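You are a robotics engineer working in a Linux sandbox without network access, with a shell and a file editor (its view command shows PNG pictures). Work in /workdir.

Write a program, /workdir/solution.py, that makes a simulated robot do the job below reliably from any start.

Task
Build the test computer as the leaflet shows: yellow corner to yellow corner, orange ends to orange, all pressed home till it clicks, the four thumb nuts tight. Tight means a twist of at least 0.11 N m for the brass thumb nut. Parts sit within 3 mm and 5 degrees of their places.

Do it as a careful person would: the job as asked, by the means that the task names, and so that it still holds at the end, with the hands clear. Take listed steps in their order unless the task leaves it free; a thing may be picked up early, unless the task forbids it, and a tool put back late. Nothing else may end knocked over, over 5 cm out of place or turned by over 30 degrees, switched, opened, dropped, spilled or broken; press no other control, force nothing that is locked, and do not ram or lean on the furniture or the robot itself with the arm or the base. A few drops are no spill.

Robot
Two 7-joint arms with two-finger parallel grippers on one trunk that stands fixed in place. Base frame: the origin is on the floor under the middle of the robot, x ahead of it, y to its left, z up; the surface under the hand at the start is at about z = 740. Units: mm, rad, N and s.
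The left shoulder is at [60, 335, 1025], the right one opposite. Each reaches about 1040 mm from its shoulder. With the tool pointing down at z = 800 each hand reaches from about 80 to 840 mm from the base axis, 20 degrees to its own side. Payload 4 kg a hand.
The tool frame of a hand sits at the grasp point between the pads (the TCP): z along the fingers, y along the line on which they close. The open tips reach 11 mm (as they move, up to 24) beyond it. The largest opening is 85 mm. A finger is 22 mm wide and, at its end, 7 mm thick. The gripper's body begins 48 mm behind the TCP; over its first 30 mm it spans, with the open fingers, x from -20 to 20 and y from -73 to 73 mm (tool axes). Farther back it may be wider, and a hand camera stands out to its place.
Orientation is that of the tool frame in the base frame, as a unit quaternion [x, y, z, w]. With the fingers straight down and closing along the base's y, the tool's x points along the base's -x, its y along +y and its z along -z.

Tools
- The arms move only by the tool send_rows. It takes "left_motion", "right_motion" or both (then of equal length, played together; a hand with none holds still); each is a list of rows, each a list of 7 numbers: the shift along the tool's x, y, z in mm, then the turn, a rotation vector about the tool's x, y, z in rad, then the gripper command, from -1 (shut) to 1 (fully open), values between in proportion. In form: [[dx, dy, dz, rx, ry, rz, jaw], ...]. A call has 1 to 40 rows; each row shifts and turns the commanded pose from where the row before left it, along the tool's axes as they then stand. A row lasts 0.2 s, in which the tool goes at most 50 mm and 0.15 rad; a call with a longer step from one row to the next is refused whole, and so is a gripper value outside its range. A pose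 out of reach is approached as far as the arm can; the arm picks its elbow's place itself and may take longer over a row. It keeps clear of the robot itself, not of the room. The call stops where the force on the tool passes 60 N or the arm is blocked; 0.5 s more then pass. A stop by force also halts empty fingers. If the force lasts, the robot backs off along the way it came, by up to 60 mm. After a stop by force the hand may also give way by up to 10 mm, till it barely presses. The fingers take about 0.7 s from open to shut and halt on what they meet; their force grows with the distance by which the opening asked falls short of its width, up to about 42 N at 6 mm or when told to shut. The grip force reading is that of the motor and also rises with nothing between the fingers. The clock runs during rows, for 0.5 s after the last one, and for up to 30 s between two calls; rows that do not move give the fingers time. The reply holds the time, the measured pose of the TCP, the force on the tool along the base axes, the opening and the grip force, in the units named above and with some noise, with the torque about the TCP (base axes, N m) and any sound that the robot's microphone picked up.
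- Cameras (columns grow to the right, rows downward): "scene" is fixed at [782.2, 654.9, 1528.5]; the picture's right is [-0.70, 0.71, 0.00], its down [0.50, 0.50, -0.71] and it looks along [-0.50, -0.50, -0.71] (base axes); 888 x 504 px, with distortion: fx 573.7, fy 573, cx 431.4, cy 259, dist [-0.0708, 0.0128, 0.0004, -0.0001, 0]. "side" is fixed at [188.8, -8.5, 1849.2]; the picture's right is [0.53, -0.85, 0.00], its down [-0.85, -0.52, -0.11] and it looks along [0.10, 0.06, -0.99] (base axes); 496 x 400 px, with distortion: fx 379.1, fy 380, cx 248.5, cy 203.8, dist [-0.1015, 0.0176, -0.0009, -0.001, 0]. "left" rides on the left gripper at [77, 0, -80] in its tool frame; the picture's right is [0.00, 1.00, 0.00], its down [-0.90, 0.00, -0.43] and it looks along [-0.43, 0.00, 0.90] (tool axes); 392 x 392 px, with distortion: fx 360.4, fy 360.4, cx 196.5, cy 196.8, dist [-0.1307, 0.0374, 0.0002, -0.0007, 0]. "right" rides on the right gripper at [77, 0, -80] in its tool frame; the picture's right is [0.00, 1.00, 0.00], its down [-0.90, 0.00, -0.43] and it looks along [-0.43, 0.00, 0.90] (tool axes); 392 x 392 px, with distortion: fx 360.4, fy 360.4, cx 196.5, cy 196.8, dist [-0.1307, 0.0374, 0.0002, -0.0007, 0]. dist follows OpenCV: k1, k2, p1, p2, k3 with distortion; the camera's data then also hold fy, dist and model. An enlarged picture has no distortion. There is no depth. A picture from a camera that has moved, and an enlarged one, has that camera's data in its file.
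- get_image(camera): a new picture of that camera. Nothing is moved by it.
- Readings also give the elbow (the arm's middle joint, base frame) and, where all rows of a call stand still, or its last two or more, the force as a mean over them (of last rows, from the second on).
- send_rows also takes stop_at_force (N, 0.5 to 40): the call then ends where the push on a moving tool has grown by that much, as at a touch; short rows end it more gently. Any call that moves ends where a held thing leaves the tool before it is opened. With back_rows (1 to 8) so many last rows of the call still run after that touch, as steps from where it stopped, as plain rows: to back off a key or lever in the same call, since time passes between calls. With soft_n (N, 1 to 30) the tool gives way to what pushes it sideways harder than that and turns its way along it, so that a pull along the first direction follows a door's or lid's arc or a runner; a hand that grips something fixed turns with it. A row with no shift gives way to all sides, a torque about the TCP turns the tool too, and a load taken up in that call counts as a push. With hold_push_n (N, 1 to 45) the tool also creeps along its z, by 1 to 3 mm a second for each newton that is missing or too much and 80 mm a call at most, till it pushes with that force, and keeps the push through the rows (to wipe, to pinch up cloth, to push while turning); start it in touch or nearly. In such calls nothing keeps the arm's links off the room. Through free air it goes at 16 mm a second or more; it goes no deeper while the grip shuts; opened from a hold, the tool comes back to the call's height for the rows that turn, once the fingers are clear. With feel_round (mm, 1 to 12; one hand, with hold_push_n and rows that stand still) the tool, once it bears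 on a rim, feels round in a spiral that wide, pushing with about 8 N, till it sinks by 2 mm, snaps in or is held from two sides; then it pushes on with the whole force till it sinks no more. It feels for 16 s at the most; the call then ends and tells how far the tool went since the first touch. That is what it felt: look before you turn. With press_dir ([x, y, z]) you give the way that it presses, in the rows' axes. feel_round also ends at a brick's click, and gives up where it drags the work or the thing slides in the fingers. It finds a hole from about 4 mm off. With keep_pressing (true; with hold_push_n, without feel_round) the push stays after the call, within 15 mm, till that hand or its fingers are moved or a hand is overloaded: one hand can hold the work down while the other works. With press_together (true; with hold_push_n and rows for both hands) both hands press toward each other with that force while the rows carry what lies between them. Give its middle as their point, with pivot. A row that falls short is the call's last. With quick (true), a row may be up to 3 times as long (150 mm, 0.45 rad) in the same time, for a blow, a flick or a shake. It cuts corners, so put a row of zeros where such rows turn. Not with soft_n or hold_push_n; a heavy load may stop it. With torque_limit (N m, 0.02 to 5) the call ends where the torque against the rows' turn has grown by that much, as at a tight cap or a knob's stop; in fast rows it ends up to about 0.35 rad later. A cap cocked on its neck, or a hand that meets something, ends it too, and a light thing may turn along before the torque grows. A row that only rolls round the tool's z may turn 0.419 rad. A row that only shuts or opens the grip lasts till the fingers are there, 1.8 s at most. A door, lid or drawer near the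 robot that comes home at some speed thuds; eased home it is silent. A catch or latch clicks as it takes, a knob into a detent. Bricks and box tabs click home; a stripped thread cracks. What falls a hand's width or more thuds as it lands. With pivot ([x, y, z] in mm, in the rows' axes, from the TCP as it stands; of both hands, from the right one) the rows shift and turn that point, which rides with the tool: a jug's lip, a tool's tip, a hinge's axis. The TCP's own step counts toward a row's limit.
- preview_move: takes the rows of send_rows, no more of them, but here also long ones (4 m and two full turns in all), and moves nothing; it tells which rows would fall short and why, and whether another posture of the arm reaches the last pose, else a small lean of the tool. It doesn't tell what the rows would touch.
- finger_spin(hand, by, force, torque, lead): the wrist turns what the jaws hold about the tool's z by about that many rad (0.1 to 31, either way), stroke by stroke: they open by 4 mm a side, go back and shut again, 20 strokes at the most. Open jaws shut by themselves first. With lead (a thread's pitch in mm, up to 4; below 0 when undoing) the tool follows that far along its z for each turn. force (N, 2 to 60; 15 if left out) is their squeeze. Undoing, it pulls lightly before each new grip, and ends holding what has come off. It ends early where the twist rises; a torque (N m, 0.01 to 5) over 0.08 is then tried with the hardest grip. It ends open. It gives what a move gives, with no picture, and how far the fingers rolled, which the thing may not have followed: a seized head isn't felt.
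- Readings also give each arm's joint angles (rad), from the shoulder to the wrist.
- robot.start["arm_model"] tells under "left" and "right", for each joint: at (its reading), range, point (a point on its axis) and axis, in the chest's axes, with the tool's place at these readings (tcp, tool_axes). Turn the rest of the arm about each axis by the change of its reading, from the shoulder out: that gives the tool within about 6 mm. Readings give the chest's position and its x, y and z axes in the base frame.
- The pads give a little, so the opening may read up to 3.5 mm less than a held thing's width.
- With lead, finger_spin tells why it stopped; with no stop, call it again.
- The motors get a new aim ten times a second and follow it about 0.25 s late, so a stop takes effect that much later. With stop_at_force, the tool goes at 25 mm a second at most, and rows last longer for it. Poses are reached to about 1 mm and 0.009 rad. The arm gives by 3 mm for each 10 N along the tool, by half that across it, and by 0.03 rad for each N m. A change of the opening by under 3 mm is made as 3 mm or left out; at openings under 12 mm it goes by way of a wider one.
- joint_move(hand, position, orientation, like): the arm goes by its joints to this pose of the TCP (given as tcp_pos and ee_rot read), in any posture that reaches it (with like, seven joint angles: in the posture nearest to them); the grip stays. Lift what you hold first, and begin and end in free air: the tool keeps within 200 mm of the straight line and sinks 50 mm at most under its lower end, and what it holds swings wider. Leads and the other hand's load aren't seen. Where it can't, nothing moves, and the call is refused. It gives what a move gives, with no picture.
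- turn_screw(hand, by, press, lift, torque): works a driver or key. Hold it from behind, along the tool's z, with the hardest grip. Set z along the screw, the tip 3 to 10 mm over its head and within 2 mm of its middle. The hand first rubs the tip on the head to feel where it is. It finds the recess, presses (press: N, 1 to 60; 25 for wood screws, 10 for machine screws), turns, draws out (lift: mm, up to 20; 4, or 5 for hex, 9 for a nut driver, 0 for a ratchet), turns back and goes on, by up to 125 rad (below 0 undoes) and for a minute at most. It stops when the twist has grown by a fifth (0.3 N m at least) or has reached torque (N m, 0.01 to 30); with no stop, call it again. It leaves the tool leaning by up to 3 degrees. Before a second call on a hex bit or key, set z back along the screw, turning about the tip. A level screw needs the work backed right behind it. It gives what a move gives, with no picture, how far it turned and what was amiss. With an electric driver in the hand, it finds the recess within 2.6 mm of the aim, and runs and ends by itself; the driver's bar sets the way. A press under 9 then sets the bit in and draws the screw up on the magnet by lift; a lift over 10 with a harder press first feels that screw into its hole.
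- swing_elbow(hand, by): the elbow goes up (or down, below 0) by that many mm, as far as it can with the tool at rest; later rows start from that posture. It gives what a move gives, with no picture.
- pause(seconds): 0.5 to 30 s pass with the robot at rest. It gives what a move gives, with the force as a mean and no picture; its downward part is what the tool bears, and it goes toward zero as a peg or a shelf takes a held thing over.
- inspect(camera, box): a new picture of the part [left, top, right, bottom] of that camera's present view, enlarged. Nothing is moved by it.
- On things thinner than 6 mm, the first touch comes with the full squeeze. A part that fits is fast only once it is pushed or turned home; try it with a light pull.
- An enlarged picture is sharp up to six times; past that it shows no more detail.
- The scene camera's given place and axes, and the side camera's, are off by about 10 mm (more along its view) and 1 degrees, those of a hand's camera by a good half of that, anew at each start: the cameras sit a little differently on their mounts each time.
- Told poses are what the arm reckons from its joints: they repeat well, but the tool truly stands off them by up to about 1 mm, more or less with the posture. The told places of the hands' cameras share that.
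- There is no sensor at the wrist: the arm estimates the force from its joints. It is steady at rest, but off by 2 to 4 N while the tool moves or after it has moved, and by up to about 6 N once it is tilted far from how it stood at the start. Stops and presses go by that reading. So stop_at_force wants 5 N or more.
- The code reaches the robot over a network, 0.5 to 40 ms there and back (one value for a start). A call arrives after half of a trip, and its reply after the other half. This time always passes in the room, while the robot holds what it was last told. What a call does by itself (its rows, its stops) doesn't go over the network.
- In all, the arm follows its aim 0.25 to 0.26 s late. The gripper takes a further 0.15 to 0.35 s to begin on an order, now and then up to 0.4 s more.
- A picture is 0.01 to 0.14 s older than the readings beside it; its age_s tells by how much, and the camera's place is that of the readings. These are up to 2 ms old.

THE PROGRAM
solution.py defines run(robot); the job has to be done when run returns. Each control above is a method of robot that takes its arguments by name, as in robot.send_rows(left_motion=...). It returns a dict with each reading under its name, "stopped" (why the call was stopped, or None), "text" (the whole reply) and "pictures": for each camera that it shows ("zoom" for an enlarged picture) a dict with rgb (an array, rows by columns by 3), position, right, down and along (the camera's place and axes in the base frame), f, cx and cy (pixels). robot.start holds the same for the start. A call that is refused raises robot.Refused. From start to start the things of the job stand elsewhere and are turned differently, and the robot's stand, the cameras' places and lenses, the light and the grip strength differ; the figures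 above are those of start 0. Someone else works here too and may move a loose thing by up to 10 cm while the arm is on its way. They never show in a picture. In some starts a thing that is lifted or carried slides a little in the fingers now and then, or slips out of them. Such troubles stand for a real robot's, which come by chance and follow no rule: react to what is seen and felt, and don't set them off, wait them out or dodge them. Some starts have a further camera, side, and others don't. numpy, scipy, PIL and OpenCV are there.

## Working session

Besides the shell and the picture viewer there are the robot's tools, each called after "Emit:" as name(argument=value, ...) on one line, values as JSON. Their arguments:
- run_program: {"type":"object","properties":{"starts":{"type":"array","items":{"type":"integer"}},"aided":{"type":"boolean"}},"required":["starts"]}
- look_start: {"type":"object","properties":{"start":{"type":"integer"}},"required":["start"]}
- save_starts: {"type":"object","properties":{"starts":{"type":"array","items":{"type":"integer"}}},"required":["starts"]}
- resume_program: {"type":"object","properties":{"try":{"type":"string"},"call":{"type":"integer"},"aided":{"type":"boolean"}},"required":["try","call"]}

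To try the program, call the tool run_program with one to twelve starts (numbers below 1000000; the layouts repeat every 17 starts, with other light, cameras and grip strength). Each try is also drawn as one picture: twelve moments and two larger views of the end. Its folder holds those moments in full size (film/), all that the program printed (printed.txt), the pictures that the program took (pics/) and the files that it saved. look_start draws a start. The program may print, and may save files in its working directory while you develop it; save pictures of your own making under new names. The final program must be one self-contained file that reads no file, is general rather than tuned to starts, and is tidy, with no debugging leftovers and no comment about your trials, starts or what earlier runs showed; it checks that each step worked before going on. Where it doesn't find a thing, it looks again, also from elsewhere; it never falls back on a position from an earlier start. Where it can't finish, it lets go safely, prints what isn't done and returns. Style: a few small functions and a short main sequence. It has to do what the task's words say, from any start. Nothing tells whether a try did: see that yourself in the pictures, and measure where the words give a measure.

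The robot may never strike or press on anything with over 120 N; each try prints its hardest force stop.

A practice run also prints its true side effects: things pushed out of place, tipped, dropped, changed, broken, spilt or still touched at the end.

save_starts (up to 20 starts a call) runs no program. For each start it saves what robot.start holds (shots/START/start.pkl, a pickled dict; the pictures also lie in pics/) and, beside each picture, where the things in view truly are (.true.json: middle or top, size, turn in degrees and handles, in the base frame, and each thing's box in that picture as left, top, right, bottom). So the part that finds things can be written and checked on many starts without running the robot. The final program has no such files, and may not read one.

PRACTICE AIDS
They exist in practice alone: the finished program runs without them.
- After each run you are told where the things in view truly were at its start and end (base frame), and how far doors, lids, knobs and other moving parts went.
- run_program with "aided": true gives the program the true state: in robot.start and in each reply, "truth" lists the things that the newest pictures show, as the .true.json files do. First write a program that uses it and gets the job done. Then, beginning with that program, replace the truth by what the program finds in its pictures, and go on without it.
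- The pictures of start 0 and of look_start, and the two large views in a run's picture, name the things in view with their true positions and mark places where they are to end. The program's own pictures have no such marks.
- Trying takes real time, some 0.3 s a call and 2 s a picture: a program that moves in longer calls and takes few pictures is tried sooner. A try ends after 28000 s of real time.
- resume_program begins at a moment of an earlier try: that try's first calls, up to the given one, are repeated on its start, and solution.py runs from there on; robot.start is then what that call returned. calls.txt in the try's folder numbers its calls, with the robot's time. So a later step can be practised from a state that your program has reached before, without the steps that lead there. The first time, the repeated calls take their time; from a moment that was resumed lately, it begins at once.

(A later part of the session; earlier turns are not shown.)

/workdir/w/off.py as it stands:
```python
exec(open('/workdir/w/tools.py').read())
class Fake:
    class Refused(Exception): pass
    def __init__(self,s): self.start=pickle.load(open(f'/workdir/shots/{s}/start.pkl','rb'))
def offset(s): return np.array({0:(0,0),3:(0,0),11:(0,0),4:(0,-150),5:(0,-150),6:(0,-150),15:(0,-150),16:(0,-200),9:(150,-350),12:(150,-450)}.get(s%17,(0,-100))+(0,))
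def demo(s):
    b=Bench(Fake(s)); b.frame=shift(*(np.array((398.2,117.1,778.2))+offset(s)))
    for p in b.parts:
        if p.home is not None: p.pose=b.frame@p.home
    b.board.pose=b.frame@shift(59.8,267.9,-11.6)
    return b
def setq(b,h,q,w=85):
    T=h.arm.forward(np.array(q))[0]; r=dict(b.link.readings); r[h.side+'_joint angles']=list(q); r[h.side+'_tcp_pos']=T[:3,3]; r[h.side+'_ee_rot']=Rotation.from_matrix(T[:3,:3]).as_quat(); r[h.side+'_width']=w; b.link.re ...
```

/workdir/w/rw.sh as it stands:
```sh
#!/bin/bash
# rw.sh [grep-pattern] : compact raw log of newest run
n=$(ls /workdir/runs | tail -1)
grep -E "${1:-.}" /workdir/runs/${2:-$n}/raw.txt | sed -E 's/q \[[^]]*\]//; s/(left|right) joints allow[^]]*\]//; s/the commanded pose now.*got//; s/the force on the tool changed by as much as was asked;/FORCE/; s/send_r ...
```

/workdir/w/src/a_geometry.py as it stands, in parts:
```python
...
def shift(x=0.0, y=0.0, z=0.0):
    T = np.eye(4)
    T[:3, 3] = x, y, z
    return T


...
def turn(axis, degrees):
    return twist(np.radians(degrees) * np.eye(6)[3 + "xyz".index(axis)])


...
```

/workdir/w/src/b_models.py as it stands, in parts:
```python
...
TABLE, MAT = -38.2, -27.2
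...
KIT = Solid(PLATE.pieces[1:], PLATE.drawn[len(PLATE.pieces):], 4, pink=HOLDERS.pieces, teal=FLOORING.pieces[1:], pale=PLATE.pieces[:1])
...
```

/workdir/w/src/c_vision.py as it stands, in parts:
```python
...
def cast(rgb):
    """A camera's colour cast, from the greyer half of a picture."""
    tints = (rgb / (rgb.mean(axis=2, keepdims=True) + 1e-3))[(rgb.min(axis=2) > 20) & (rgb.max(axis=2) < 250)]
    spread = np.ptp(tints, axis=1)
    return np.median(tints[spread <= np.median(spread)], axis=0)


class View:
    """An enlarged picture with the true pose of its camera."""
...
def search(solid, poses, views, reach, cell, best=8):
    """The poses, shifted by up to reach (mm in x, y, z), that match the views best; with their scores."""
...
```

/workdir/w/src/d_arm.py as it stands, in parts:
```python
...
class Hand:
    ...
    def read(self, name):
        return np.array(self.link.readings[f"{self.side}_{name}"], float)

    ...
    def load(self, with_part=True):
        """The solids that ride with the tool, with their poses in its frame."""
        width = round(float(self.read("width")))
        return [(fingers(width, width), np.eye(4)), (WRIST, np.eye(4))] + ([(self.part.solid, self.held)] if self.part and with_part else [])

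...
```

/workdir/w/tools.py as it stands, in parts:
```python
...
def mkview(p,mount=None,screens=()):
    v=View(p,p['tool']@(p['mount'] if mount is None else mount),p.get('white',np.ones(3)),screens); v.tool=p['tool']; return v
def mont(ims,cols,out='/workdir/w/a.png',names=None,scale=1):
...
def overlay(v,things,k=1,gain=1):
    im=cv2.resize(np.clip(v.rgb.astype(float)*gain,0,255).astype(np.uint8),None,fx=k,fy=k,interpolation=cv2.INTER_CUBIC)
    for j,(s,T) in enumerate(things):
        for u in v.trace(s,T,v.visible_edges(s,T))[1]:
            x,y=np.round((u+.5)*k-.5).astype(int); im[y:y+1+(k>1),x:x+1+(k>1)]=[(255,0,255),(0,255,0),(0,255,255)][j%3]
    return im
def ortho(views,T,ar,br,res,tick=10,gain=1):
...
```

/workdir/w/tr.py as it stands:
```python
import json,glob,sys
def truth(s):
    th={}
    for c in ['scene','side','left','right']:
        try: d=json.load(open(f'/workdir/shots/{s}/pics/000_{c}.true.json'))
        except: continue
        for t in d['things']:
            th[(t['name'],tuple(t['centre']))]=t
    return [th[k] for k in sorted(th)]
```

View /workdir/w/a.png

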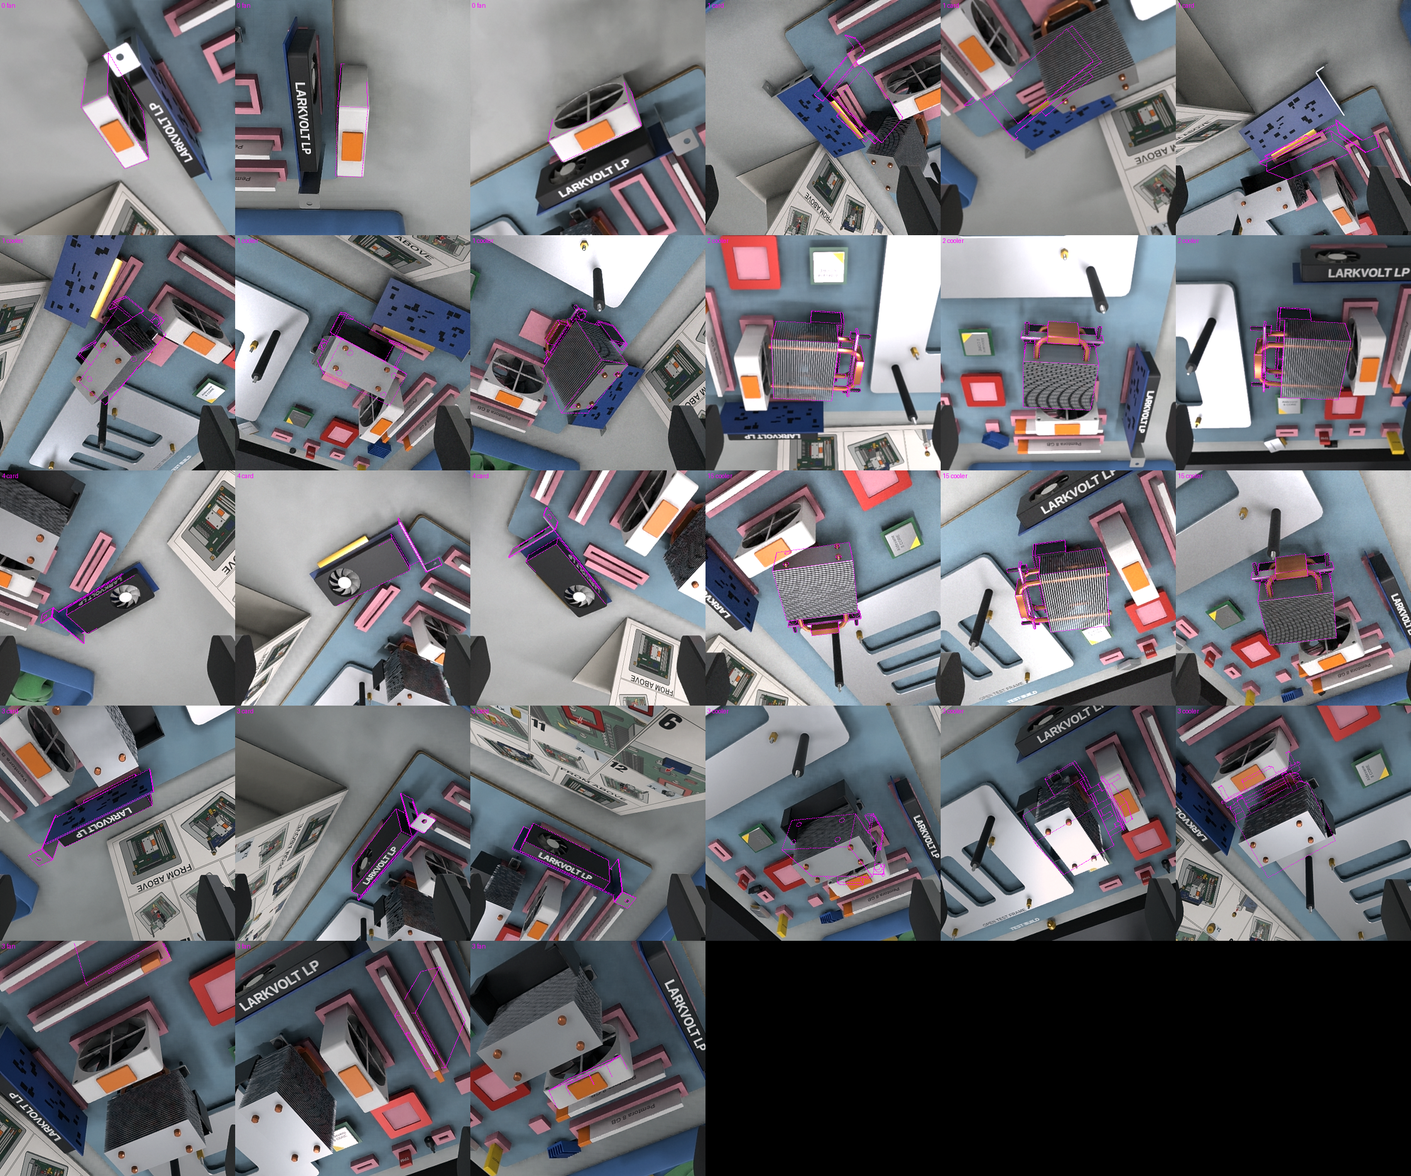

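```bash
cd /workdir
cat w/e9.py; cat > w/t14.py <<'E'
exec(open('/workdir/w/off.py').read())
import resource
def fixed_view(p):
    T=shift(*p['position']); T[:3,:3]=Rotation.from_matrix(np.c_[p['right'],p['down'],p['along']]).as_matrix()
    return View(p,T,cast(p['rgb']))
ims=[]
for s in (0,1,2,3,4,5,7,8,9,12,15,16):
    S=load(f'022_start{s}'); v=fixed_view(S['scene']); t0=time.time()
    poses=[shift(x,y,778)@turn('z',a) for x in range(240,720,70) for y in range(-560,500,70) for a in range(-24,25,4)]
    found=search(KIT,poses,[v],(40,40,0),10,6)
    out=[]
    for T,sc in found:
        T2,sc2=search(KIT,[T@turn('z',a) for a in np.arange(-4,5)],[v],(25,25,0),5,1)[0]
        out.append((sc2,T2,sc))
    true=np.array((398.2,117.1,778.2))+offset(s)
    print(s,v.size,'%.1f'%(time.time()-t0),[('%.2f %.2f'%(c,a),np.round(T[:2,3]-true[:2]).tolist(),round(np.degrees(np.arctan2(T[1,0],T[0,0])))) for a,T,c in out[:4]])
    ims.append(overlay(v,[(KIT,max(out,key=lambda o:o[0])[1])]))
mont(ims,4,scale=0.45); print(resource.getrusage(0).ru_maxrss/1e3)
E
python3 w/t14.py
```

```text
SLAB = Solid([box((-200, 300), (-480, -130), (-50, 92))])
def run(robot):
    from tr import truth
    bench, resumed = open_bench(robot)
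    L, R = bench.hands
    try:
        p = robot.start['pictures']['scene']; h, w = p['rgb'].shape[:2]
        SHOTS['start'] = robot.start['pictures']
        SHOTS['scene'] = robot.inspect(camera='scene', box=[0, 0, w, h])['pictures']['zoom']
        for h in bench.hands:
            sc = calibrate(bench, h); note('calib', h.side, sc, dv(inv(MOUNT) @ h.mount))
        bench.frame = F = shift(*(np.array((398.2, 117.1, 778.2)) + OFFSET))
        bench.board.pose = F @ shift(59.8, 267.9, -11.6)
        slab = Part('slab', SLAB, [], (0, 0, 0), 0); slab.pose = F; bench.parts.append(slab)
        def shoot(name, P, dist, rad, **k):
            try: hand, b = visit(bench, P, dist, without=[slab, bench.board], **k)
            except Trouble as t: note(name, t); return None
            keep(name, hand, hand.look(P, rad), P=P); note(name, hand.side, b); return b
        def three(name, P, dist, rad):
            used = []
            for k in range(3):
                b = shoot(f'{name}_{k}', P, dist, rad, bearings=[a for a in ROUND if all(abs((a - u + 180) % 360 - 180) > 60 for u in used)], slants=(35, 45, 25))
                if b is not None: used.append(b)
        three('plate', carry(F, (10, -12, -14)), 380, 190)
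        for x, ys in ((-110, (330, 110, -110, -330)), (130, (-330, -110, 110, 330))):
            for y in ys: shoot(f'station_{x}_{y}', carry(F, (x, y, -27)), 340, 999, slants=(8, 20, 32))
        for k, p in enumerate(bench.parts[:17]):
            if p.home is not None: shoot(f'home_{k}', carry(F @ p.home, p.solid.middle), 300, p.solid.radius + 8)
        shoot('home_0', carry(bench.board.pose, (0, 0, 0)), 380, 160)
        n = 0
        for t in truth(LAYOUT):
            nm = t['name']; P = np.array(t['centre']) + np.random.default_rng(n).uniform(-5, 5, 3); n += 1
            if 'nut' in nm and (t['tilt'] > 5 or t['centre'][2] < 750 or n % 4 == 0): three(f'nut{n}', P, 260, 35)
            if 'wirel' in nm: three('wireless', P, 260, 55)
            if 'beep' in nm: three('beeper', P, 260, 40)
            if 'sink' in nm: three('sink', P, 260, 50)
            if 'tower' in nm and LAYOUT in (1, 2, 15, 3): three('cooler', P, 360, 140)
            if 'fan' in nm and LAYOUT in (0, 3): three('fan', P, 340, 110)
        if LAYOUT in (1, 4, 3): three('card', carry(F, (200, -290, -20)), 380, 160)
        if LAYOUT == 4: three('beeper', carry(F, (-110, -165, -20)), 260, 60)
    except Exception:
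        note(traceback.format_exc())
    save()
0 [888 505] 2.1 [('0.16 0.14', [-13.0, -2.0], -1), ('0.13 0.14', [-13.0, -2.0], -1), ('0.12 0.14', [-13.0, -7.0], -1), ('0.10 0.14', [-13.0, -2.0], -1)]
1 [888 505] 2.2 [('0.13 0.10', [2.0, -12.0], 0), ('0.13 0.11', [2.0, -12.0], 0), ('0.11 0.10', [7.0, -12.0], 0), ('0.08 0.11', [2.0, -2.0], 0)]
2 [888 505] 2.1 [('0.12 0.12', [17.0, 13.0], 0), ('0.10 0.12', [17.0, 13.0], 0), ('0.10 0.12', [17.0, 13.0], 0), ('0.09 0.11', [12.0, 18.0], 1)]
3 [888 505] 2.3 [('0.08 0.07', [-8.0, -7.0], 1), ('0.08 0.06', [-13.0, -7.0], 1), ('0.05 0.03', [-48.0, -7.0], 0), ('0.05 0.06', [-13.0, -7.0], 1)]
4 [888 505] 2.1 [('0.12 0.13', [17.0, -12.0], -1), ('0.12 0.13', [17.0, -12.0], -1), ('0.11 0.12', [17.0, -12.0], -1), ('0.11 0.13', [17.0, -12.0], -1)]
5 [888 505] 2.1 [('0.17 0.16', [2.0, -2.0], 1), ('0.16 0.16', [2.0, -2.0], 1), ('0.13 0.16', [2.0, 3.0], 1), ('0.13 0.16', [2.0, -2.0], 1)]
7 [888 505] 2.2 [('0.08 0.05', [-28.0, -32.0], 0), ('0.07 0.05', [-28.0, -32.0], 0), ('0.07 0.04', [-28.0, -62.0], 0), ('0.07 0.08', [7.0, -27.0], 1)]
8 [888 505] 2.1 [('0.17 0.15', [7.0, 3.0], 0), ('0.15 0.15', [7.0, 3.0], 0), ('0.15 0.16', [7.0, 3.0], 0), ('0.13 0.15', [7.0, 3.0], 0)]
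9 [888 505] 1.9 [('0.16 0.15', [12.0, -12.0], -1), ('0.15 0.13', [12.0, -17.0], -1), ('0.15 0.15', [12.0, -12.0], -1), ('0.15 0.13', [12.0, -17.0], -1)]
12 [888 505] 1.9 [('0.16 0.15', [-13.0, -2.0], 0), ('0.12 0.15', [-13.0, -2.0], 0), ('0.12 0.15', [-18.0, -2.0], 0), ('0.09 0.13', [-13.0, -2.0], -1)]
15 [888 505] 2.0 [('0.17 0.15', [-8.0, 8.0], 0), ('0.16 0.16', [-8.0, 3.0], 0), ('0.11 0.16', [-8.0, 3.0], 0), ('0.11 0.15', [-8.0, 8.0], 0)]
16 [888 505] 2.1 [('0.16 0.12', [2.0, 8.0], 1), ('0.12 0.12', [2.0, 8.0], 1), ('0.11 0.11', [7.0, 13.0], 1), ('0.11 0.10', [7.0, 8.0], 0)]
594.72
```

View /workdir/w/a.png

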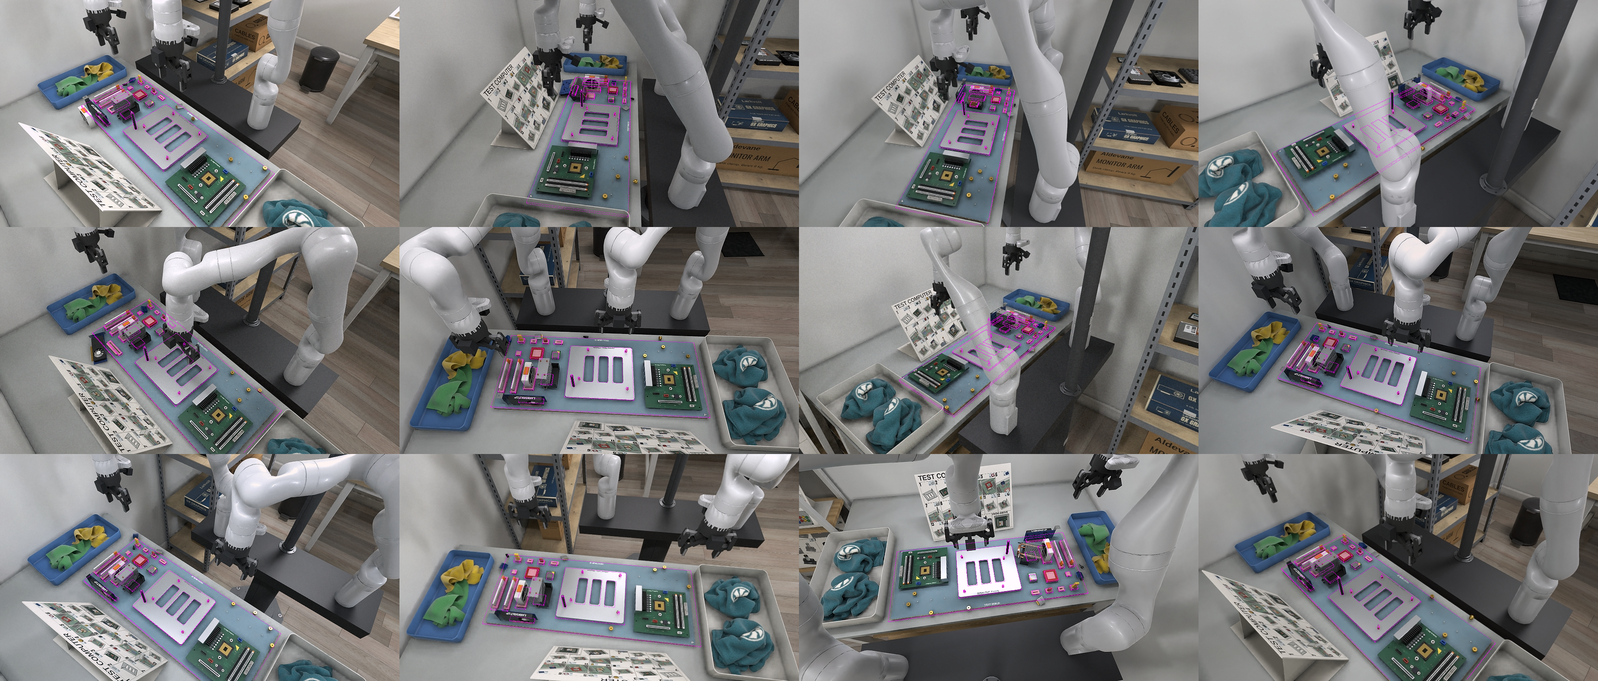

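```bash
cd /workdir; cat w/e8.py; grep -v refit runs/021_start13/log.txt | cut -c1-200 | head -90; grep refit runs/021_start13/log.txt runs/020_start13/log.txt | cut -d: -f2- | cut -c1-150 | head -50
```

```text
def run(robot):
    bench, resumed = open_bench(robot)
    L, R = bench.hands
    for part in bench.parts[1:4]: part.seated = True
    bench.board.pose[:3, :3] = turn('z', -0.07)[:3, :3]; bench.board.pose[2, 3] = 778.3
    try:
        if FRAME_TEST:
            part = bench.parts[5]; hand = L
            part.pose = bench.goal(part)
            T = part.pose @ shift(z=6.8 + tip_reach(39)) @ turn('z', 90) @ DOWN
            if L.arm.solve(T) is None: T = T @ turn('z', 180)
            travel(bench, hand, shift(z=15) @ T); hand.set_jaws(39); hand.settle(shift(z=4) @ T)
            for force in (6, 20, 36):
                st = hand.feel(shift(z=-6 - force / 1.6) @ T, force, 1.0)
                note('push', force, st, hand.tool()[:3, 3] - T[:3, 3], hand.read('width'), hand.read('ft_force'), sounds(bench.link.readings))
            hand.follow([shift(z=50) @ T], rest=2)
            part.pose, sc = refit(bench, hand, part.solid, part.pose, (.3, .3, 3, 3, 3, 1), 2, [part])
            for k in (6, 8): bench.parts[k].pose = bench.goal(bench.parts[k])
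        for part in bench.parts[4:16]:
            if part.seated or part.pose is None: continue
            tag = part.name.split()[-2 if 'module' in part.name else -1]
            o = choose(bench, part)
            if len(o) < 2: note('NO GRIP', part.name); continue
            cost, hand, grip, a, deg, b = o
            note('====', part.name, hand.side, grip.width, slant(grip.pose), a, b, deg)
            take(bench, hand, part, grip, a)
            note('width', hand.read('width'), hand.read('ft_force'))
            check_hold(bench, hand)
            d_show(bench, hand, tag)
            T = aim(bench, hand, deg)
            hand.settle(shift(z=part.travel + 2) @ T)
            checkpoint(bench, 'over ' + tag)
            for force in (6, 12, 18, 24, 30, 38):
                c = bench.link.clicks
                st = hand.feel(shift(z=-4 - force / 1.6) @ T, force, 1.0)
                note('push', force, st, hand.tool()[:3, 3] - T[:3, 3], hand.read('ft_force'), sounds(bench.link.readings)[0])
                if 'snap' in bench.link.readings['text']: note(repr(bench.link.readings.get('heard'))); break
            let_go(bench, hand, b)
            part.pose, sc = refit(bench, hand, part.solid, part.pose, (.3, .3, 3, 3, 3, 1), 2, [part])
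            note('off seat', dv(inv(bench.goal(part, deg)) @ part.pose))
            part.seated = True
            checkpoint(bench, 'done ' + tag)
            save()
            if tag == STOP: break
    except Exception:
        note(traceback.format_exc())
    save()
STOP = 'none'; FRAME_TEST = 1
[0 0] resumed /workdir/runs/020_start13/state_193_273.40.pkl 274.1
[199 281] push 6 True [-0.45 -0.08  0.42] 38.8 [0.6 1.1 1.4] (['stops so far: 1, the hardest at 61 N'], {'stops so far': '1, the hardest at 61 N'})
[200 285] push 20 True [-0.05  0.02 -1.08] 38.8 [0.1 1.1 1.2] (['heard: snap', 'stops so far: 1, the hardest at 61 N'], {'heard': 'snap', 'stops so far': '1, the hardest at 61 N'})
[201 289] push 36 True [ 0.65  0.12 -0.98] 38.8 [-0.3  1.1  3.7] (['stops so far: 1, the hardest at 61 N'], {'stops so far': '1, the hardest at 61 N'})
[203 290] ==== boot stick left 8 15.0 22 22 0
[214 306] width 8.0 [ 0.1  0.7 -0.9]
[233 333] CHECKPOINT over stick call 233
[234 335] push 6 True [-0.06 -0.41  7.79] [-0.8  0.1  0.8] ['stops so far: 1, the hardest at 61 N']
[235 337] push 12 True [-0.16  0.09  5.59] [-0.6  1.3 -2.7] ['heard: snap', 'stops so far: 1, the hardest at 61 N']
[235 337] 'snap'
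[239 340] off seat [-0.21  0.01  6.62  0.59 -0.71 -0.59]
[240 341] CHECKPOINT done stick call 240
[240 341] ==== memory module right 6 0.0 15.0 20 0
[250 354] width 6.4 [ 1.  -0.2 -0.4]
[272 382] CHECKPOINT over memory call 272
[273 384] push 6 True [0.15 0.27 6.63] [ 0.6 -0.4  1.7] ['stops so far: 1, the hardest at 61 N']
[274 386] push 12 True [0.35 0.27 5.43] [ 0.5 -0.6  1.2] ['stops so far: 1, the hardest at 61 N']
[275 389] push 18 True [-0.05  0.97  4.03] [ 0.  -0.9  1.5] ['stops so far: 1, the hardest at 61 N']
[276 393] push 24 True [-0.15  0.27  1.43] [ 0.4 -0.2  1.1] ['heard: snap', 'stops so far: 1, the hardest at 61 N']
[276 393] 'snap'
[280 397] off seat [ 0.01  0.05  0.72  0.08 -0.43  0.04]
[281 398] CHECKPOINT done memory call 281
[281 398] ==== memory module right 6 0.0 20 15.0 0
[290 410] width 6.4 [-0.5  0.3 -0.6]
[310 434] CHECKPOINT over memory call 310
[311 436] push 6 True [0.07 0.64 5.92] [-0.4  0.4 -0.5] ['stops so far: 1, the hardest at 61 N']
[312 438] push 12 True [0.17 0.54 5.72] [-0.2 -0.2  1.1] ['stops so far: 1, the hardest at 61 N']
[313 441] push 18 True [-0.63  0.94  5.72] [-0.3  1.6  0.2] ['stops so far: 1, the hardest at 61 N']
[314 445] push 24 True [-0.53  0.04  0.52] [-0.3  1.   2.2] ['stops so far: 1, the hardest at 61 N']
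[315 449] push 30 True [-0.43  0.84  0.42] [-1.2  0.6  1.7] ['stops so far: 1, the hardest at 61 N']
[316 455] push 38 True [-0.03  0.34  0.12] [-1.6 -0.5  1.4] ['stops so far: 1, the hardest at 61 N']
[320 458] off seat [ 0.34  0.92  1.1   0.39 -1.24 -0.01]
[321 460] CHECKPOINT done memory call 321
[321 460] ==== tower cooler right 40 0.0 54 54 0
[330 472] width 40.0 [ 0.4  0.1 -3.5]
[350 494] CHECKPOINT over cooler call 350
[351 496] push 6 True [ 0.26 -0.32  1.57] [ 1.2 -0.8 -1.7] ['stops so far: 1, the hardest at 61 N']
[352 498] push 12 True [ 0.26 -0.02  1.57] [ 0.3 -0.6 -1.6] ['stops so far: 1, the hardest at 61 N']
[353 501] push 18 True [-0.24  0.78  1.27] [ 0.6 -0.5 -1.9] ['stops so far: 1, the hardest at 61 N']
[354 504] push 24 True [-0.24 -0.02  0.27] [ 0.   0.8 -2.7] ['heard: snap', 'stops so far: 1, the hardest at 61 N']
[354 504] 'snap'
[358 508] off seat [ 0.13  0.25  0.47  0.09 -0.06  0.  ]
[359 509] CHECKPOINT done cooler call 359
[359 509] ==== cooler fan right 80 0.0 85 85 180
[369 524] width 79.9 [ 0.7 -1.1 -1.3]
[389 547] CHECKPOINT over fan call 389
[390 555] push 6 True [0.38 0.33 2.44] [0.  0.5 1.1] ['stops so far: 1, the hardest at 61 N']
[391 558] push 12 True [0.28 0.43 2.44] [0.8 0.2 1.5] ['stops so far: 1, the hardest at 61 N']
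[392 560] push 18 True [0.08 0.63 1.44] [ 0.9  2.3 -1. ] ['heard: snap', 'stops so far: 1, the hardest at 61 N']
[392 560] 'snap'
[396 564] off seat [ 0.24 -0.57  0.07 -0.2  -0.21  0.1 ]
[397 565] CHECKPOINT done fan call 397
[397 565] ==== video card right 17 30.0 31 31 0
[408 580] width 18.1 [-0.2 -0.7 -2.5]
[422 598] Traceback (most recent call last):
  File "solution.py", line 1045, in run
    T = aim(bench, hand, deg)
  File "solution.py", line 842, in aim
    travel(bench, hand, shift(z=part.travel + 18) @ bench.goal(part, degrees) @ inv(hand.held))
    ~~~~~~^^^^^^^^^^^^^^^^^^^^^^^^^^^^^^^^^^^^^^^^^^^^^^^^^^^^^^^^^^^^^^^^^^^^^^^^^^^^^^^^^^^^^
  File "solution.py", line 709, in travel
    raise Trouble(f"no free way for the {hand.side} arm")
<run_path>.Trouble: no free way for the right arm

[203 290]   refit run FRAME moved [ 0.04 -0.24 -1.21] [ 0.21 -0.29  0.6 ] score 0.7 at [377.31  12.25 778.79]
[207 297]   refit take BOOT_STICK moved [ 0.31  0.15 -0.  ] [-0.63 -0.33  0.18] score 0.56 at [ 270.44 -355.1   755.  ]
[215 306]   refit check_hold BOOT_STICK moved [ 0.11 -0.19  0.  ] [-0.32  0.2   0.04] score 0.56 at [ 269.61 -355.    803.52]
[228 329]   refit check_hold BOOT_STICK moved [ 0.78 -0.02  0.  ] [ 0.01 -0.25  0.02] score 0.55 at [315.12  36.17 806.29]
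[229 329]   refit aim BOARD moved [-0.14 -0.19  0.  ] [ 0.01 -0.    0.06] score 0.74 at [399.11  17.26 778.3 ]
[239 340]   refit run BOOT_STICK moved [-0.35 -0.22  1.01] [ 0.82 -0.65 -0.34] score 0.71 at [314.9   37.28 785.42]
[243 345]   refit take MEMORY moved [ 0.29 -0.78  0.  ] [ 0.23  0.01 -0.08] score 0.7 at [ 443.29 -336.71  751.  ]
[251 354]   refit check_hold MEMORY moved [-0.11  0.34 -0.  ] [-0.86  0.31  0.05] score 0.51 at [ 443.08 -337.28  798.1 ]
[267 378]   refit check_hold MEMORY moved [-0.29 -0.03 -0.  ] [-0.51 -0.16  0.03] score 0.62 at [393.62  79.32 803.  ]
[268 378]   refit aim BOARD moved [-0.67  0.26  0.02] [ 0.04  0.   -0.01] score 0.75 at [398.44  17.54 778.32]
[280 397]   refit run MEMORY moved [ 0.15 -0.22 -0.71] [ 0.13 -0.63 -0.01] score 0.84 at [393.46  81.09 780.09]
[283 402]   refit take MEMORY moved [ 0.16 -0.83  0.  ] [-0.19  0.03 -0.02] score 0.75 at [ 443.15 -384.89  751.  ]
[291 410]   refit check_hold MEMORY moved [-0.07  0.29 -0.  ] [-0.57  0.24  0.02] score 0.56 at [ 443.36 -384.67  796.56]
[305 430]   refit check_hold MEMORY moved [ 0.05  0.32 -0.  ] [-0.7   0.03  0.01] score 0.64 at [394.31  99.39 802.56]
[306 430]   refit aim BOARD moved [-0.62 -0.75  0.  ] [0.01 0.   0.09] score 0.53 at [397.82  16.79 778.33]
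[320 458]   refit run MEMORY moved [0.03 0.27 1.03] [ 0.11 -1.31 -0.02] score 0.86 at [393.04 100.2  780.51]
[324 463]   refit take COOLER moved [0.37 0.46 0.  ] [ 0.22 -0.05 -0.09] score 0.6 at [ 453.4  -209.32  752.95]
[331 472]   refit check_hold COOLER moved [-0.19 -0.01 -0.  ] [-0.27  0.09  0.02] score 0.56 at [ 454.21 -210.55  799.62]
[345 489]   refit check_hold COOLER moved [ 0.01 -0.04 -0.  ] [ 0.06  0.16 -0.02] score 0.58 at [375.68  12.94 804.81]
[346 489]   refit aim BOARD moved [ 0.54 -0.13  0.01] [-0.   -0.    0.03] score 0.5 at [398.36  16.66 778.34]
[358 508]   refit run COOLER moved [0.08 0.12 0.2 ] [0.   0.19 0.11] score 0.59 at [376.5   11.87 780.91]
[362 514]   refit take FAN moved [ 0.36  0.06 -0.  ] [-0.57 -0.03  0.  ] score 0.48 at [ 453.39 -278.35  751.  ]
[370 524]   refit check_hold FAN moved [-0.31  0.04 -0.  ] [ 0.03 -1.15  0.17] score 0.37 at [ 452.88 -277.01  827.7 ]
[384 543]   refit check_hold FAN moved [ 0.58 -0.2   0.01] [ 0.33 -0.27  0.04] score 0.52 at [375.29  45.28 866.6 ]
[385 543]   refit aim BOARD moved [ 0.   -0.25 -0.  ] [-0.   -0.   -0.06] score 0.39 at [398.36  16.41 778.34]
[396 564]   refit run FAN moved [-0.07 -0.04 -1.36] [ 0.53  0.02 -0.13] score 0.54 at [376.1   45.23 811.43]
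[401 571]   refit take CARD moved [ 0.41  0.31 -0.  ] [-0.15 -0.52  0.03] score 0.66 at [ 546.44 -256.89  750.86]
[409 580]   refit check_hold CARD moved [-0.21 -0.38 -0.  ] [-0.29  0.51 -0.26] score 0.7 at [ 546.4  -257.48  799.09]
[31 32]   refit take PROCESSOR moved [0.83 0.26 0.  ] [ 0.08  0.39 -0.11] score 0.62 at [ 340.81 -189.74  764.6 ]
[39 40]   refit check_hold PROCESSOR moved [-0.08  0.03 -0.  ] [-0.05 -0.6  -0.14] score 0.53 at [ 340.84 -189.86  808.2 ]
[53 64]   refit check_hold PROCESSOR moved [-0.05 -0.05  0.  ] [-0.14 -0.08 -0.09] score 0.48 at [376.89  12.19 802.3 ]
[54 64]   refit aim BOARD moved [-0.03 -0.14  0.11] [ 0.02 -0.02  0.01] score 0.5 at [398.88  17.34 778.41]
[64 83]   refit check_hold PROCESSOR moved [-0.34  0.07 -0.  ] [-0.38 -0.35 -0.02] score 0.76 at [378.    11.67 780.2 ]
[68 87]   refit run PROCESSOR moved [-0.33  0.36  1.03] [0.12 0.15 0.03] score 0.64 at [377.67  12.04 781.22]
[72 93]   refit take FRAME moved [ 0.45  0.26 -0.  ] [-0.18  0.04  0.07] score 0.67 at [ 336.44 -271.75  761.  ]
[80 102]   refit check_hold FRAME moved [ 0.07  0.15 -0.01] [-0.43 -0.36  0.13] score 0.66 at [ 336.79 -271.78  806.98]
[94 122]   refit check_hold FRAME moved [-0.12  0.02 -0.01] [-0.07 -0.35  0.02] score 0.64 at [375.95  12.89 803.86]
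[95 122]   refit aim BOARD moved [-0.14  0.16  0.05] [0.05 0.02 0.05] score 0.62 at [398.73  17.52 778.46]
[105 141]   refit check_hold FRAME moved [-1.63  0.45 -0.  ] [ 0.36 -0.43 -0.19] score 0.43 at [376.68  13.99 778.  ]
[109 145]   refit run FRAME moved [ 0.08 -0.43 -0.84] [ 2.62 -0.44 -0.2 ] score 0.56 at [376.79  13.72 777.16]
[113 151]   refit take HEAT_SINK moved [-0.74  0.11  0.01] [-0.02  0.48  0.11] score 0.73 at [ 335.19 -354.89  755.61]
[121 160]   refit check_hold HEAT_SINK moved [-0.19 -0.02 -0.01] [ 0.32 -0.04 -0.17] score 0.65 at [ 335.56 -355.17  799.58]
[135 183]   refit check_hold HEAT_SINK moved [ 0.04 -0.04 -0.01] [-0.04  0.04 -0.05] score 0.71 at [447.34  31.6  800.07]
[136 183]   refit aim BOARD moved [-0.32 -0.25  0.05] [ 0.02 -0.02  0.01] score 0.62 at [398.42  17.27 778.51]
[146 202]   refit check_hold HEAT_SINK moved [-0.85 -0.03 -0.  ] [-0.19 -2.48  0.08] score 0.65 at [444.48  32.45 775.4 ]
[150 206]   refit run HEAT_SINK moved [-0.03  0.02 -0.83] [ 0.19  0.4  -0.34] score 0.65 at [444.38  32.5  774.58]
[156 219]   refit take SECURITY moved [ 0.24 -0.01 -0.  ] [0.3  0.01 0.39] score 0.58 at [ 270.24 -244.94  755.  ]
[164 228]   refit check_hold SECURITY moved [-0.27 -0.22 -0.  ] [-0.49  0.44 -0.04] score 0.43 at [ 269.74 -244.1   801.3 ]
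[177 248]   refit check_hold SECURITY moved [-0.02 -0.03 -0.  ] [-0.06  0.15 -0.05] score 0.35 at [446.73  -7.46 802.91]
[178 248]   refit aim BOARD moved [0.83 0.18 0.01] [-0.   -0.01  0.05] score 0.59 at [399.25  17.45 778.52]
```

```bash
cd /workdir; grep -E "push|====|off seat" runs/020_start13/log.txt | cut -c1-130; W=330 w/rw.sh '^\[(199|200|201|234|235|236|237) ' 021_start13; grep -h "spin\|tight\|lead" runs/019_start13/raw.txt | sed -E 's/q \[[^]]*\]//' | cut -c1-420 | head; python3 - <<'E'
import sys; sys.path.insert(0,'w')
from tr import truth
for t in truth(3): print({k:v for k,v in t.items() if k in('name','centre','size','tilt','turn')})
E
```

```text
[28 0] ==== processor left 32 0.0 46 46 0
[59 71] push 6 True [ 0.08 -0.25 -0.2 ] [-0.1  0.2  1. ] []
[60 73] push 12 True [ 0.08 -0.35 -0.2 ] [-0.3  0.5  1.5] []
[61 76] push 20 True [ 0.48 -0.75 -0.2 ] [-0.8  1.3  1.6] []
[62 79] push 28 False [ 0.68  0.05 -0.6 ] [-3.4  2.5 23.7] []
[63 83] push 38 False [ 0.68 -0.65 -1.2 ] [-9.6  9.4 54.5] []
[68 87] off seat [ 0.79 -0.32 -0.17  0.2  -0.4   0.1 ]
[69 88] ==== socket frame left 57 0.0 71 71 0
[100 128] push 6 True [-0.11 -0.44  1.21] [-0.8  0.8  1.7] []
[101 130] push 12 True [ 0.19 -0.54  1.11] [-1.3  1.4  2.8] []
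[102 134] push 20 True [ 0.09 -0.24  0.31] [-0.8  0.6  3.4] []
[103 137] push 28 False [ 0.49 -0.64 -1.39] [-4.9  5.3 28.7] []
[104 141] push 38 True [ 0.59 -0.24 -0.89] [-2.4  1.2  4.7] ['stops so far: 1, the hardest at 62 N']
[109 145] off seat [ 0.05  1.2  -1.79  3.2  -0.46 -0.29]
[110 146] ==== chipset heat sink right 36 15.0 50 45.0 0
[141 189] push 6 True [-0.43 -0.08  1.06] [1.5 0.8 2. ] ['stops so far: 1, the hardest at 62 N']
[142 192] push 12 True [-0.33  0.12  0.96] [0.6 0.3 2.1] ['stops so far: 1, the hardest at 62 N']
[143 195] push 20 True [-0.23  0.12  0.86] [0.3 0.1 2. ] ['stops so far: 1, the hardest at 62 N']
[144 198] push 28 False [-0.53  0.12 -0.74] [-6.2 -5.5 25.2] ['heard: snap', 'stops so far: 1, the hardest at 62 N']
[145 202] push 38 False [ 0.07  0.12 -3.34] [-11.1 -10.6  48.9] ['stops so far: 1, the hardest at 62 N']
[150 206] off seat [-1.04  0.22 -3.97  0.13  2.49 -0.34]
[151 207] ==== security module left 6 0.0 20 20 0
[183 255] push 6 True [-0.28 -0.34  5.  ] [-0.6  0.1  1.6] ['stops so far: 1, the hardest at 62 N']
[184 258] push 12 True [-0.38 -0.04  2.9 ] [-1.4  0.2  1.5] ['stops so far: 1, the hardest at 62 N']
[185 261] push 20 True [-0.38  0.26 -0.5 ] [-1.1  1.   2.7] ['heard: snap', 'stops so far: 1, the hardest at 62 N']
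[186 264] push 28 False [-0.28 -0.14 -0.9 ] [-5.6  3.8 24.5] ['stops so far: 1, the hardest at 62 N']
[187 268] push 38 False [-0.18 -1.44 -6.7 ] [-9.5  7.9 42.9] ['stops so far: 1, the hardest at 62 N']
[192 272] off seat [ 0.24 -1.08 -5.68  0.01 -2.54  0.3 ]
[193 273] ==== boot stick right 17 15.0 31 31 0
[199 281.4] l 14 {'stop_at_force': 6} [376.8, 12.4, 810.0] F [0.6, 1.1, 1.4] M [-0.23, 0.07, 0.14] w 38.8 0.1   stops so far: 1, the hardest at 61 N stopped in row 8 (left hand): FORCE 
[200 284.6] l 19 {'stop_at_force': 20} [377.2, 12.5, 808.5] F [0.1, 1.1, 1.2] M [0.03, -0.02, 0.35] w 38.8 0.1   heard: snap stops so far: 1, the hardest at 61 N stopped in row 13 (left hand): FORCE 
[201 289.2] l 28 {'stop_at_force': 36} [377.9, 12.6, 808.6] F [-0.3, 1.1, 3.7] M [0.06, 0.2, 0.14] w 38.8 0.1   stops so far: 1, the hardest at 61 N stopped in row 20 (left hand): FORCE 
[234 334.9] l 20 {'stop_at_force': 6} [314.7, 41.0, 836.5] F [-0.8, 0.1, 0.8] M [0.07, -0.09, 0.35] w 8.0 36.0   stops so far: 1, the hardest at 61 N stopped in row 8 (left hand): FORCE 
[235 337.0] l 20 {'stop_at_force': 12} [314.6, 41.5, 834.3] F [-0.6, 1.3, -2.7] M [0.1, 0.05, 0.14] w 8.0 35.5   heard: snap stops so far: 1, the hardest at 61 N stopped in row 8 (left hand): FORCE 
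[236 338.2] l 1  [314.7, 41.3, 835.5] F [-0.4, 0.3, -0.7] M [0.03, 0.13, 0.17] w 22.0 0.0   stops so far: 1, the hardest at 61 N
[237 339.1] l 2  [314.9, 44.9, 845.4] F [0.0, 0.3, -1.0] M [-0.04, -0.01, 0.08] w 22.0 0.0   stops so far: 1, the hardest at 61 N
[74 215.3] finger_spin r 0 {'hand': 'right', 'by': 1.2, 'force': 20, 'torque': 0.16, 'lead': 0.7} [449.7, -79.1, 811.3] F [0.6, 0.1, 0.1] M [-0.1, -0.03, -0.02] w 24.4 0.2  fingers rolled: 0.471 strokes: 2 stopped: the twist at the wrist rose to the torque asked for
[122 365.6] finger_spin r 0 {'hand': 'right', 'by': 1.2, 'force': 20, 'torque': 0.16, 'lead': 0.7} [484.5, 112.9, 813.0] F [-0.2, 1.0, 0.8] M [-0.07, -0.11, 0.11] w 24.8 0.0  fingers rolled: 0.489 strokes: 2 stopped: the twist at the wrist rose to the torque asked for
[168 504.5] finger_spin r 0 {'hand': 'right', 'by': 1.2, 'force': 20, 'torque': 0.16, 'lead': 0.7} [312.2, 113.3, 812.1] F [1.3, -0.2, -0.4] M [0.02, 0.08, 0.19] w 24.4 0.0  fingers rolled: 0.192 strokes: 2 stopped: the twist at the wrist rose to the torque asked for
{'name': 'beeper module', 'centre': [262.0, -179.0, 757.0], 'size': [12.0, 12.0, 24.0], 'tilt': 90}
{'name': 'boot stick', 'centre': [270.0, -255.0, 778.0], 'size': [17.0, 8.0, 47.0], 'tilt': 0}
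{'name': 'brass thumb nut', 'centre': [217.0, 65.0, 748.0], 'size': [16.0, 16.0, 14.0], 'tilt': 90}
{'name': 'brass thumb nut', 'centre': [240.0, 451.0, 758.0], 'size': [16.0, 16.0, 14.0], 'tilt': 0}
{'name': 'brass thumb nut', 'centre': [306.0, 400.0, 758.0], 'size': [16.0, 16.0, 14.0], 'tilt': 0}
{'name': 'brass thumb nut', 'centre': [328.0, 348.0, 758.0], 'size': [16.0, 16.0, 14.0], 'tilt': 0}
{'name': 'chipset heat sink', 'centre': [338.0, -308.0, 755.0], 'size': [36.0, 26.0, 18.0], 'tilt': 32}
{'name': 'cooler fan', 'centre': [453.0, -178.0, 792.0], 'size': [25.0, 80.0, 83.0], 'tilt': 0}
{'name': 'green mainboard', 'centre': [458.0, 385.0, 782.0], 'size': [210.0, 190.0, 34.0], 'tilt': 0}
{'name': 'processor', 'centre': [340.0, -90.0, 767.0], 'size': [40.0, 40.0, 5.0], 'tilt': 0}
{'name': 'security module', 'centre': [270.0, -145.0, 769.0], 'size': [16.0, 6.0, 28.0], 'tilt': 0}
{'name': 'socket frame', 'centre': [336.0, -172.0, 764.0], 'size': [57.0, 57.0, 7.0], 'tilt': 0}
{'name': 'tower cooler', 'centre': [453.0, -95.0, 808.0], 'size': [69.0, 92.0, 110.0], 'tilt': 0}
{'name': 'white memory module', 'centre': [443.0, -284.0, 769.0], 'size': [6.0, 133.0, 35.0], 'tilt': 3}
{'name': 'white memory module', 'centre': [443.0, -236.0, 769.0], 'size': [6.0, 133.0, 35.0], 'tilt': 3}
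{'name': 'wireless module', 'centre': [229.0, -233.0, 751.0], 'size': [30.0, 9.0, 33.0], 'tilt': 90}
```

```bash
cd /workdir; ls runs/021_start13 runs/021_start13/film | head -40; cat w/e7.py | head -60
```

```text
runs/021_start13:
calls.txt
film
film.png
log.txt
pics
printed.txt
raw.txt
shots.pkl
solution.py
state_233_332.80.pkl
state_240_341.40.pkl
state_272_381.90.pkl
state_281_398.00.pkl
state_310_433.50.pkl
state_321_459.50.pkl
state_350_493.50.pkl
state_359_508.90.pkl
state_389_546.70.pkl
state_397_564.60.pkl

runs/021_start13/film:
00_27s.png
01_50s.png
02_79s.png
03_105s.png
04_137s.png
05_171s.png
06_204s.png
07_255s.png
08_322s.png
09_397s.png
10_489s.png
11_598s.png
def run(robot):
    bench, resumed = open_bench(robot)
    L, R = bench.hands
    try:
        for part in bench.parts[1:4]:
            if part.seated: continue
            hand = R
            if apart(part.pose, bench.goal(part))[0] > 10:
                cost, hand, grip, a, deg, b = choose(bench, part)
                note(part.name, hand.side, slant(grip.pose), a, b)
                take(bench, hand, part, grip, a)
                T = aim(bench, hand, deg)
                hand.settle(shift(z=12) @ T)
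                st = hand.feel(shift(z=2) @ T, 7)
                note('down', st, hand.tool()[:3, 3] - T[:3, 3])
                let_go(bench, hand, b)
                checkpoint(bench, 'nut on')
            tighten(bench, hand, part)
            part.pose, sc = refit(bench, hand, NUT, shift(*part.pose[:2, 3], bench.goal(part)[2, 3]), (.05, .05, 3, .1, .1, .1), 2, [part])
            note('height', part.pose[2, 3] - bench.goal(part)[2, 3])
            part.seated = True
            checkpoint(bench, 'nut tight')
    except Exception:
        note(traceback.format_exc())
    save()
```

```bash
cd /workdir; cat > w/t15.py <<'E'
exec(open('/workdir/w/off.py').read())
S=load('022_start8')
ims=[S[k]['rgb'] for k in S if k.startswith('station')]+[S['home_0']['rgb'], cv2.resize(np.array(Image.open('/workdir/runs/021_start13/film/11_598s.png').convert('RGB')),(392,280))]
mont(ims,5,names=[k for k in S if k.startswith('station')]+['home0','film'],scale=0.8)
E
python3 w/t15.py
```

```text
(no output)
```

View /workdir/w/a.png

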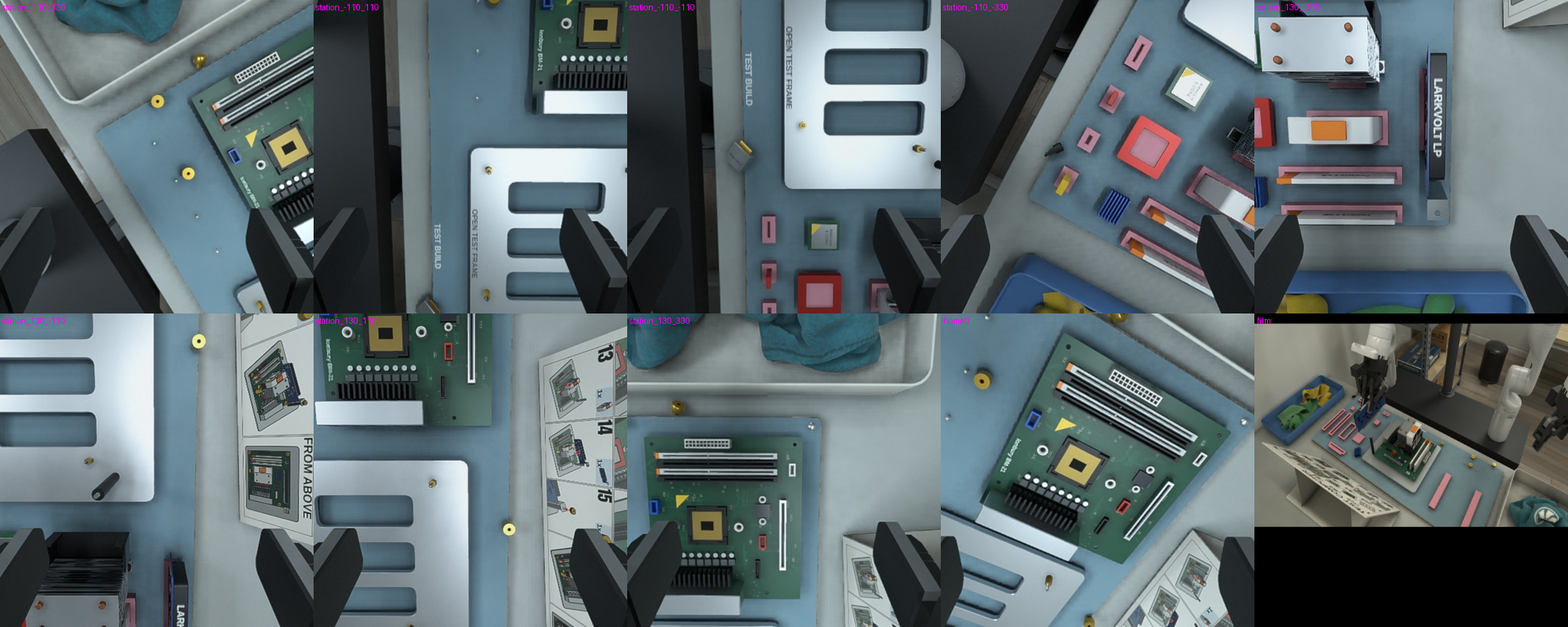

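View /workdir/runs/021_start13/film/11_598s.png

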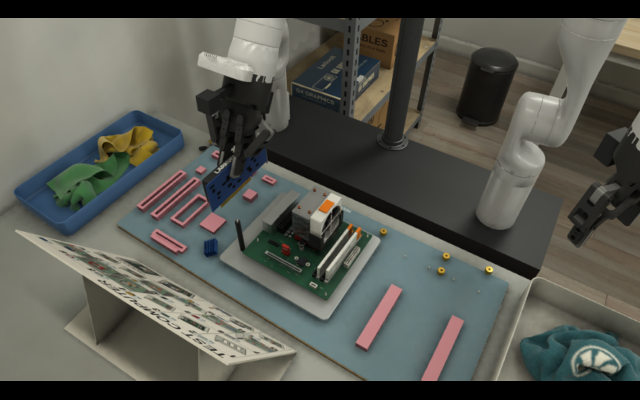

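```bash
cd /workdir; ls runs/021_start13/pics | head -5; cat > w/t15.py <<'E'
exec(open('/workdir/w/off.py').read())
S=load('022_start8'); b=demo(8)
vs=[mkview(S[k]) for k in S if k.startswith(('station_-110_330','station_-110_110'))]
a=ortho(vs,b.frame@shift(z=MAT),(-170,-40),(130,400),0.4,20,1.3)
# film picture through the start's scene camera
b=demo(13); st=pickle.load(open('/workdir/shots/13/start.pkl','rb'))['pictures']['scene']
im=np.array(Image.open('/workdir/runs/021_start13/film/11_598s.png').convert('RGB'))[18:382]
K=np.array([[st['f'],0,st['cx']],[0,st['fy'],st['cy']],[0,0,1]]); im=cv2.resize(im,st['rgb'].shape[1::-1])
T=shift(*st['position']); T[:3,:3]=np.c_[st['right'],st['down'],st['along']]
v=View(dict(st,rgb=im),T,np.ones(3))
c=ortho([v],b.frame@shift(z=MAT+14),(-170,200),(-160,420),0.86,40,1.5)
mont([a,c],2)
E
python3 w/t15.py
```

```text
240_zoom.json
240_zoom.png
244_zoom.json
244_zoom.png
253_zoom.json
```

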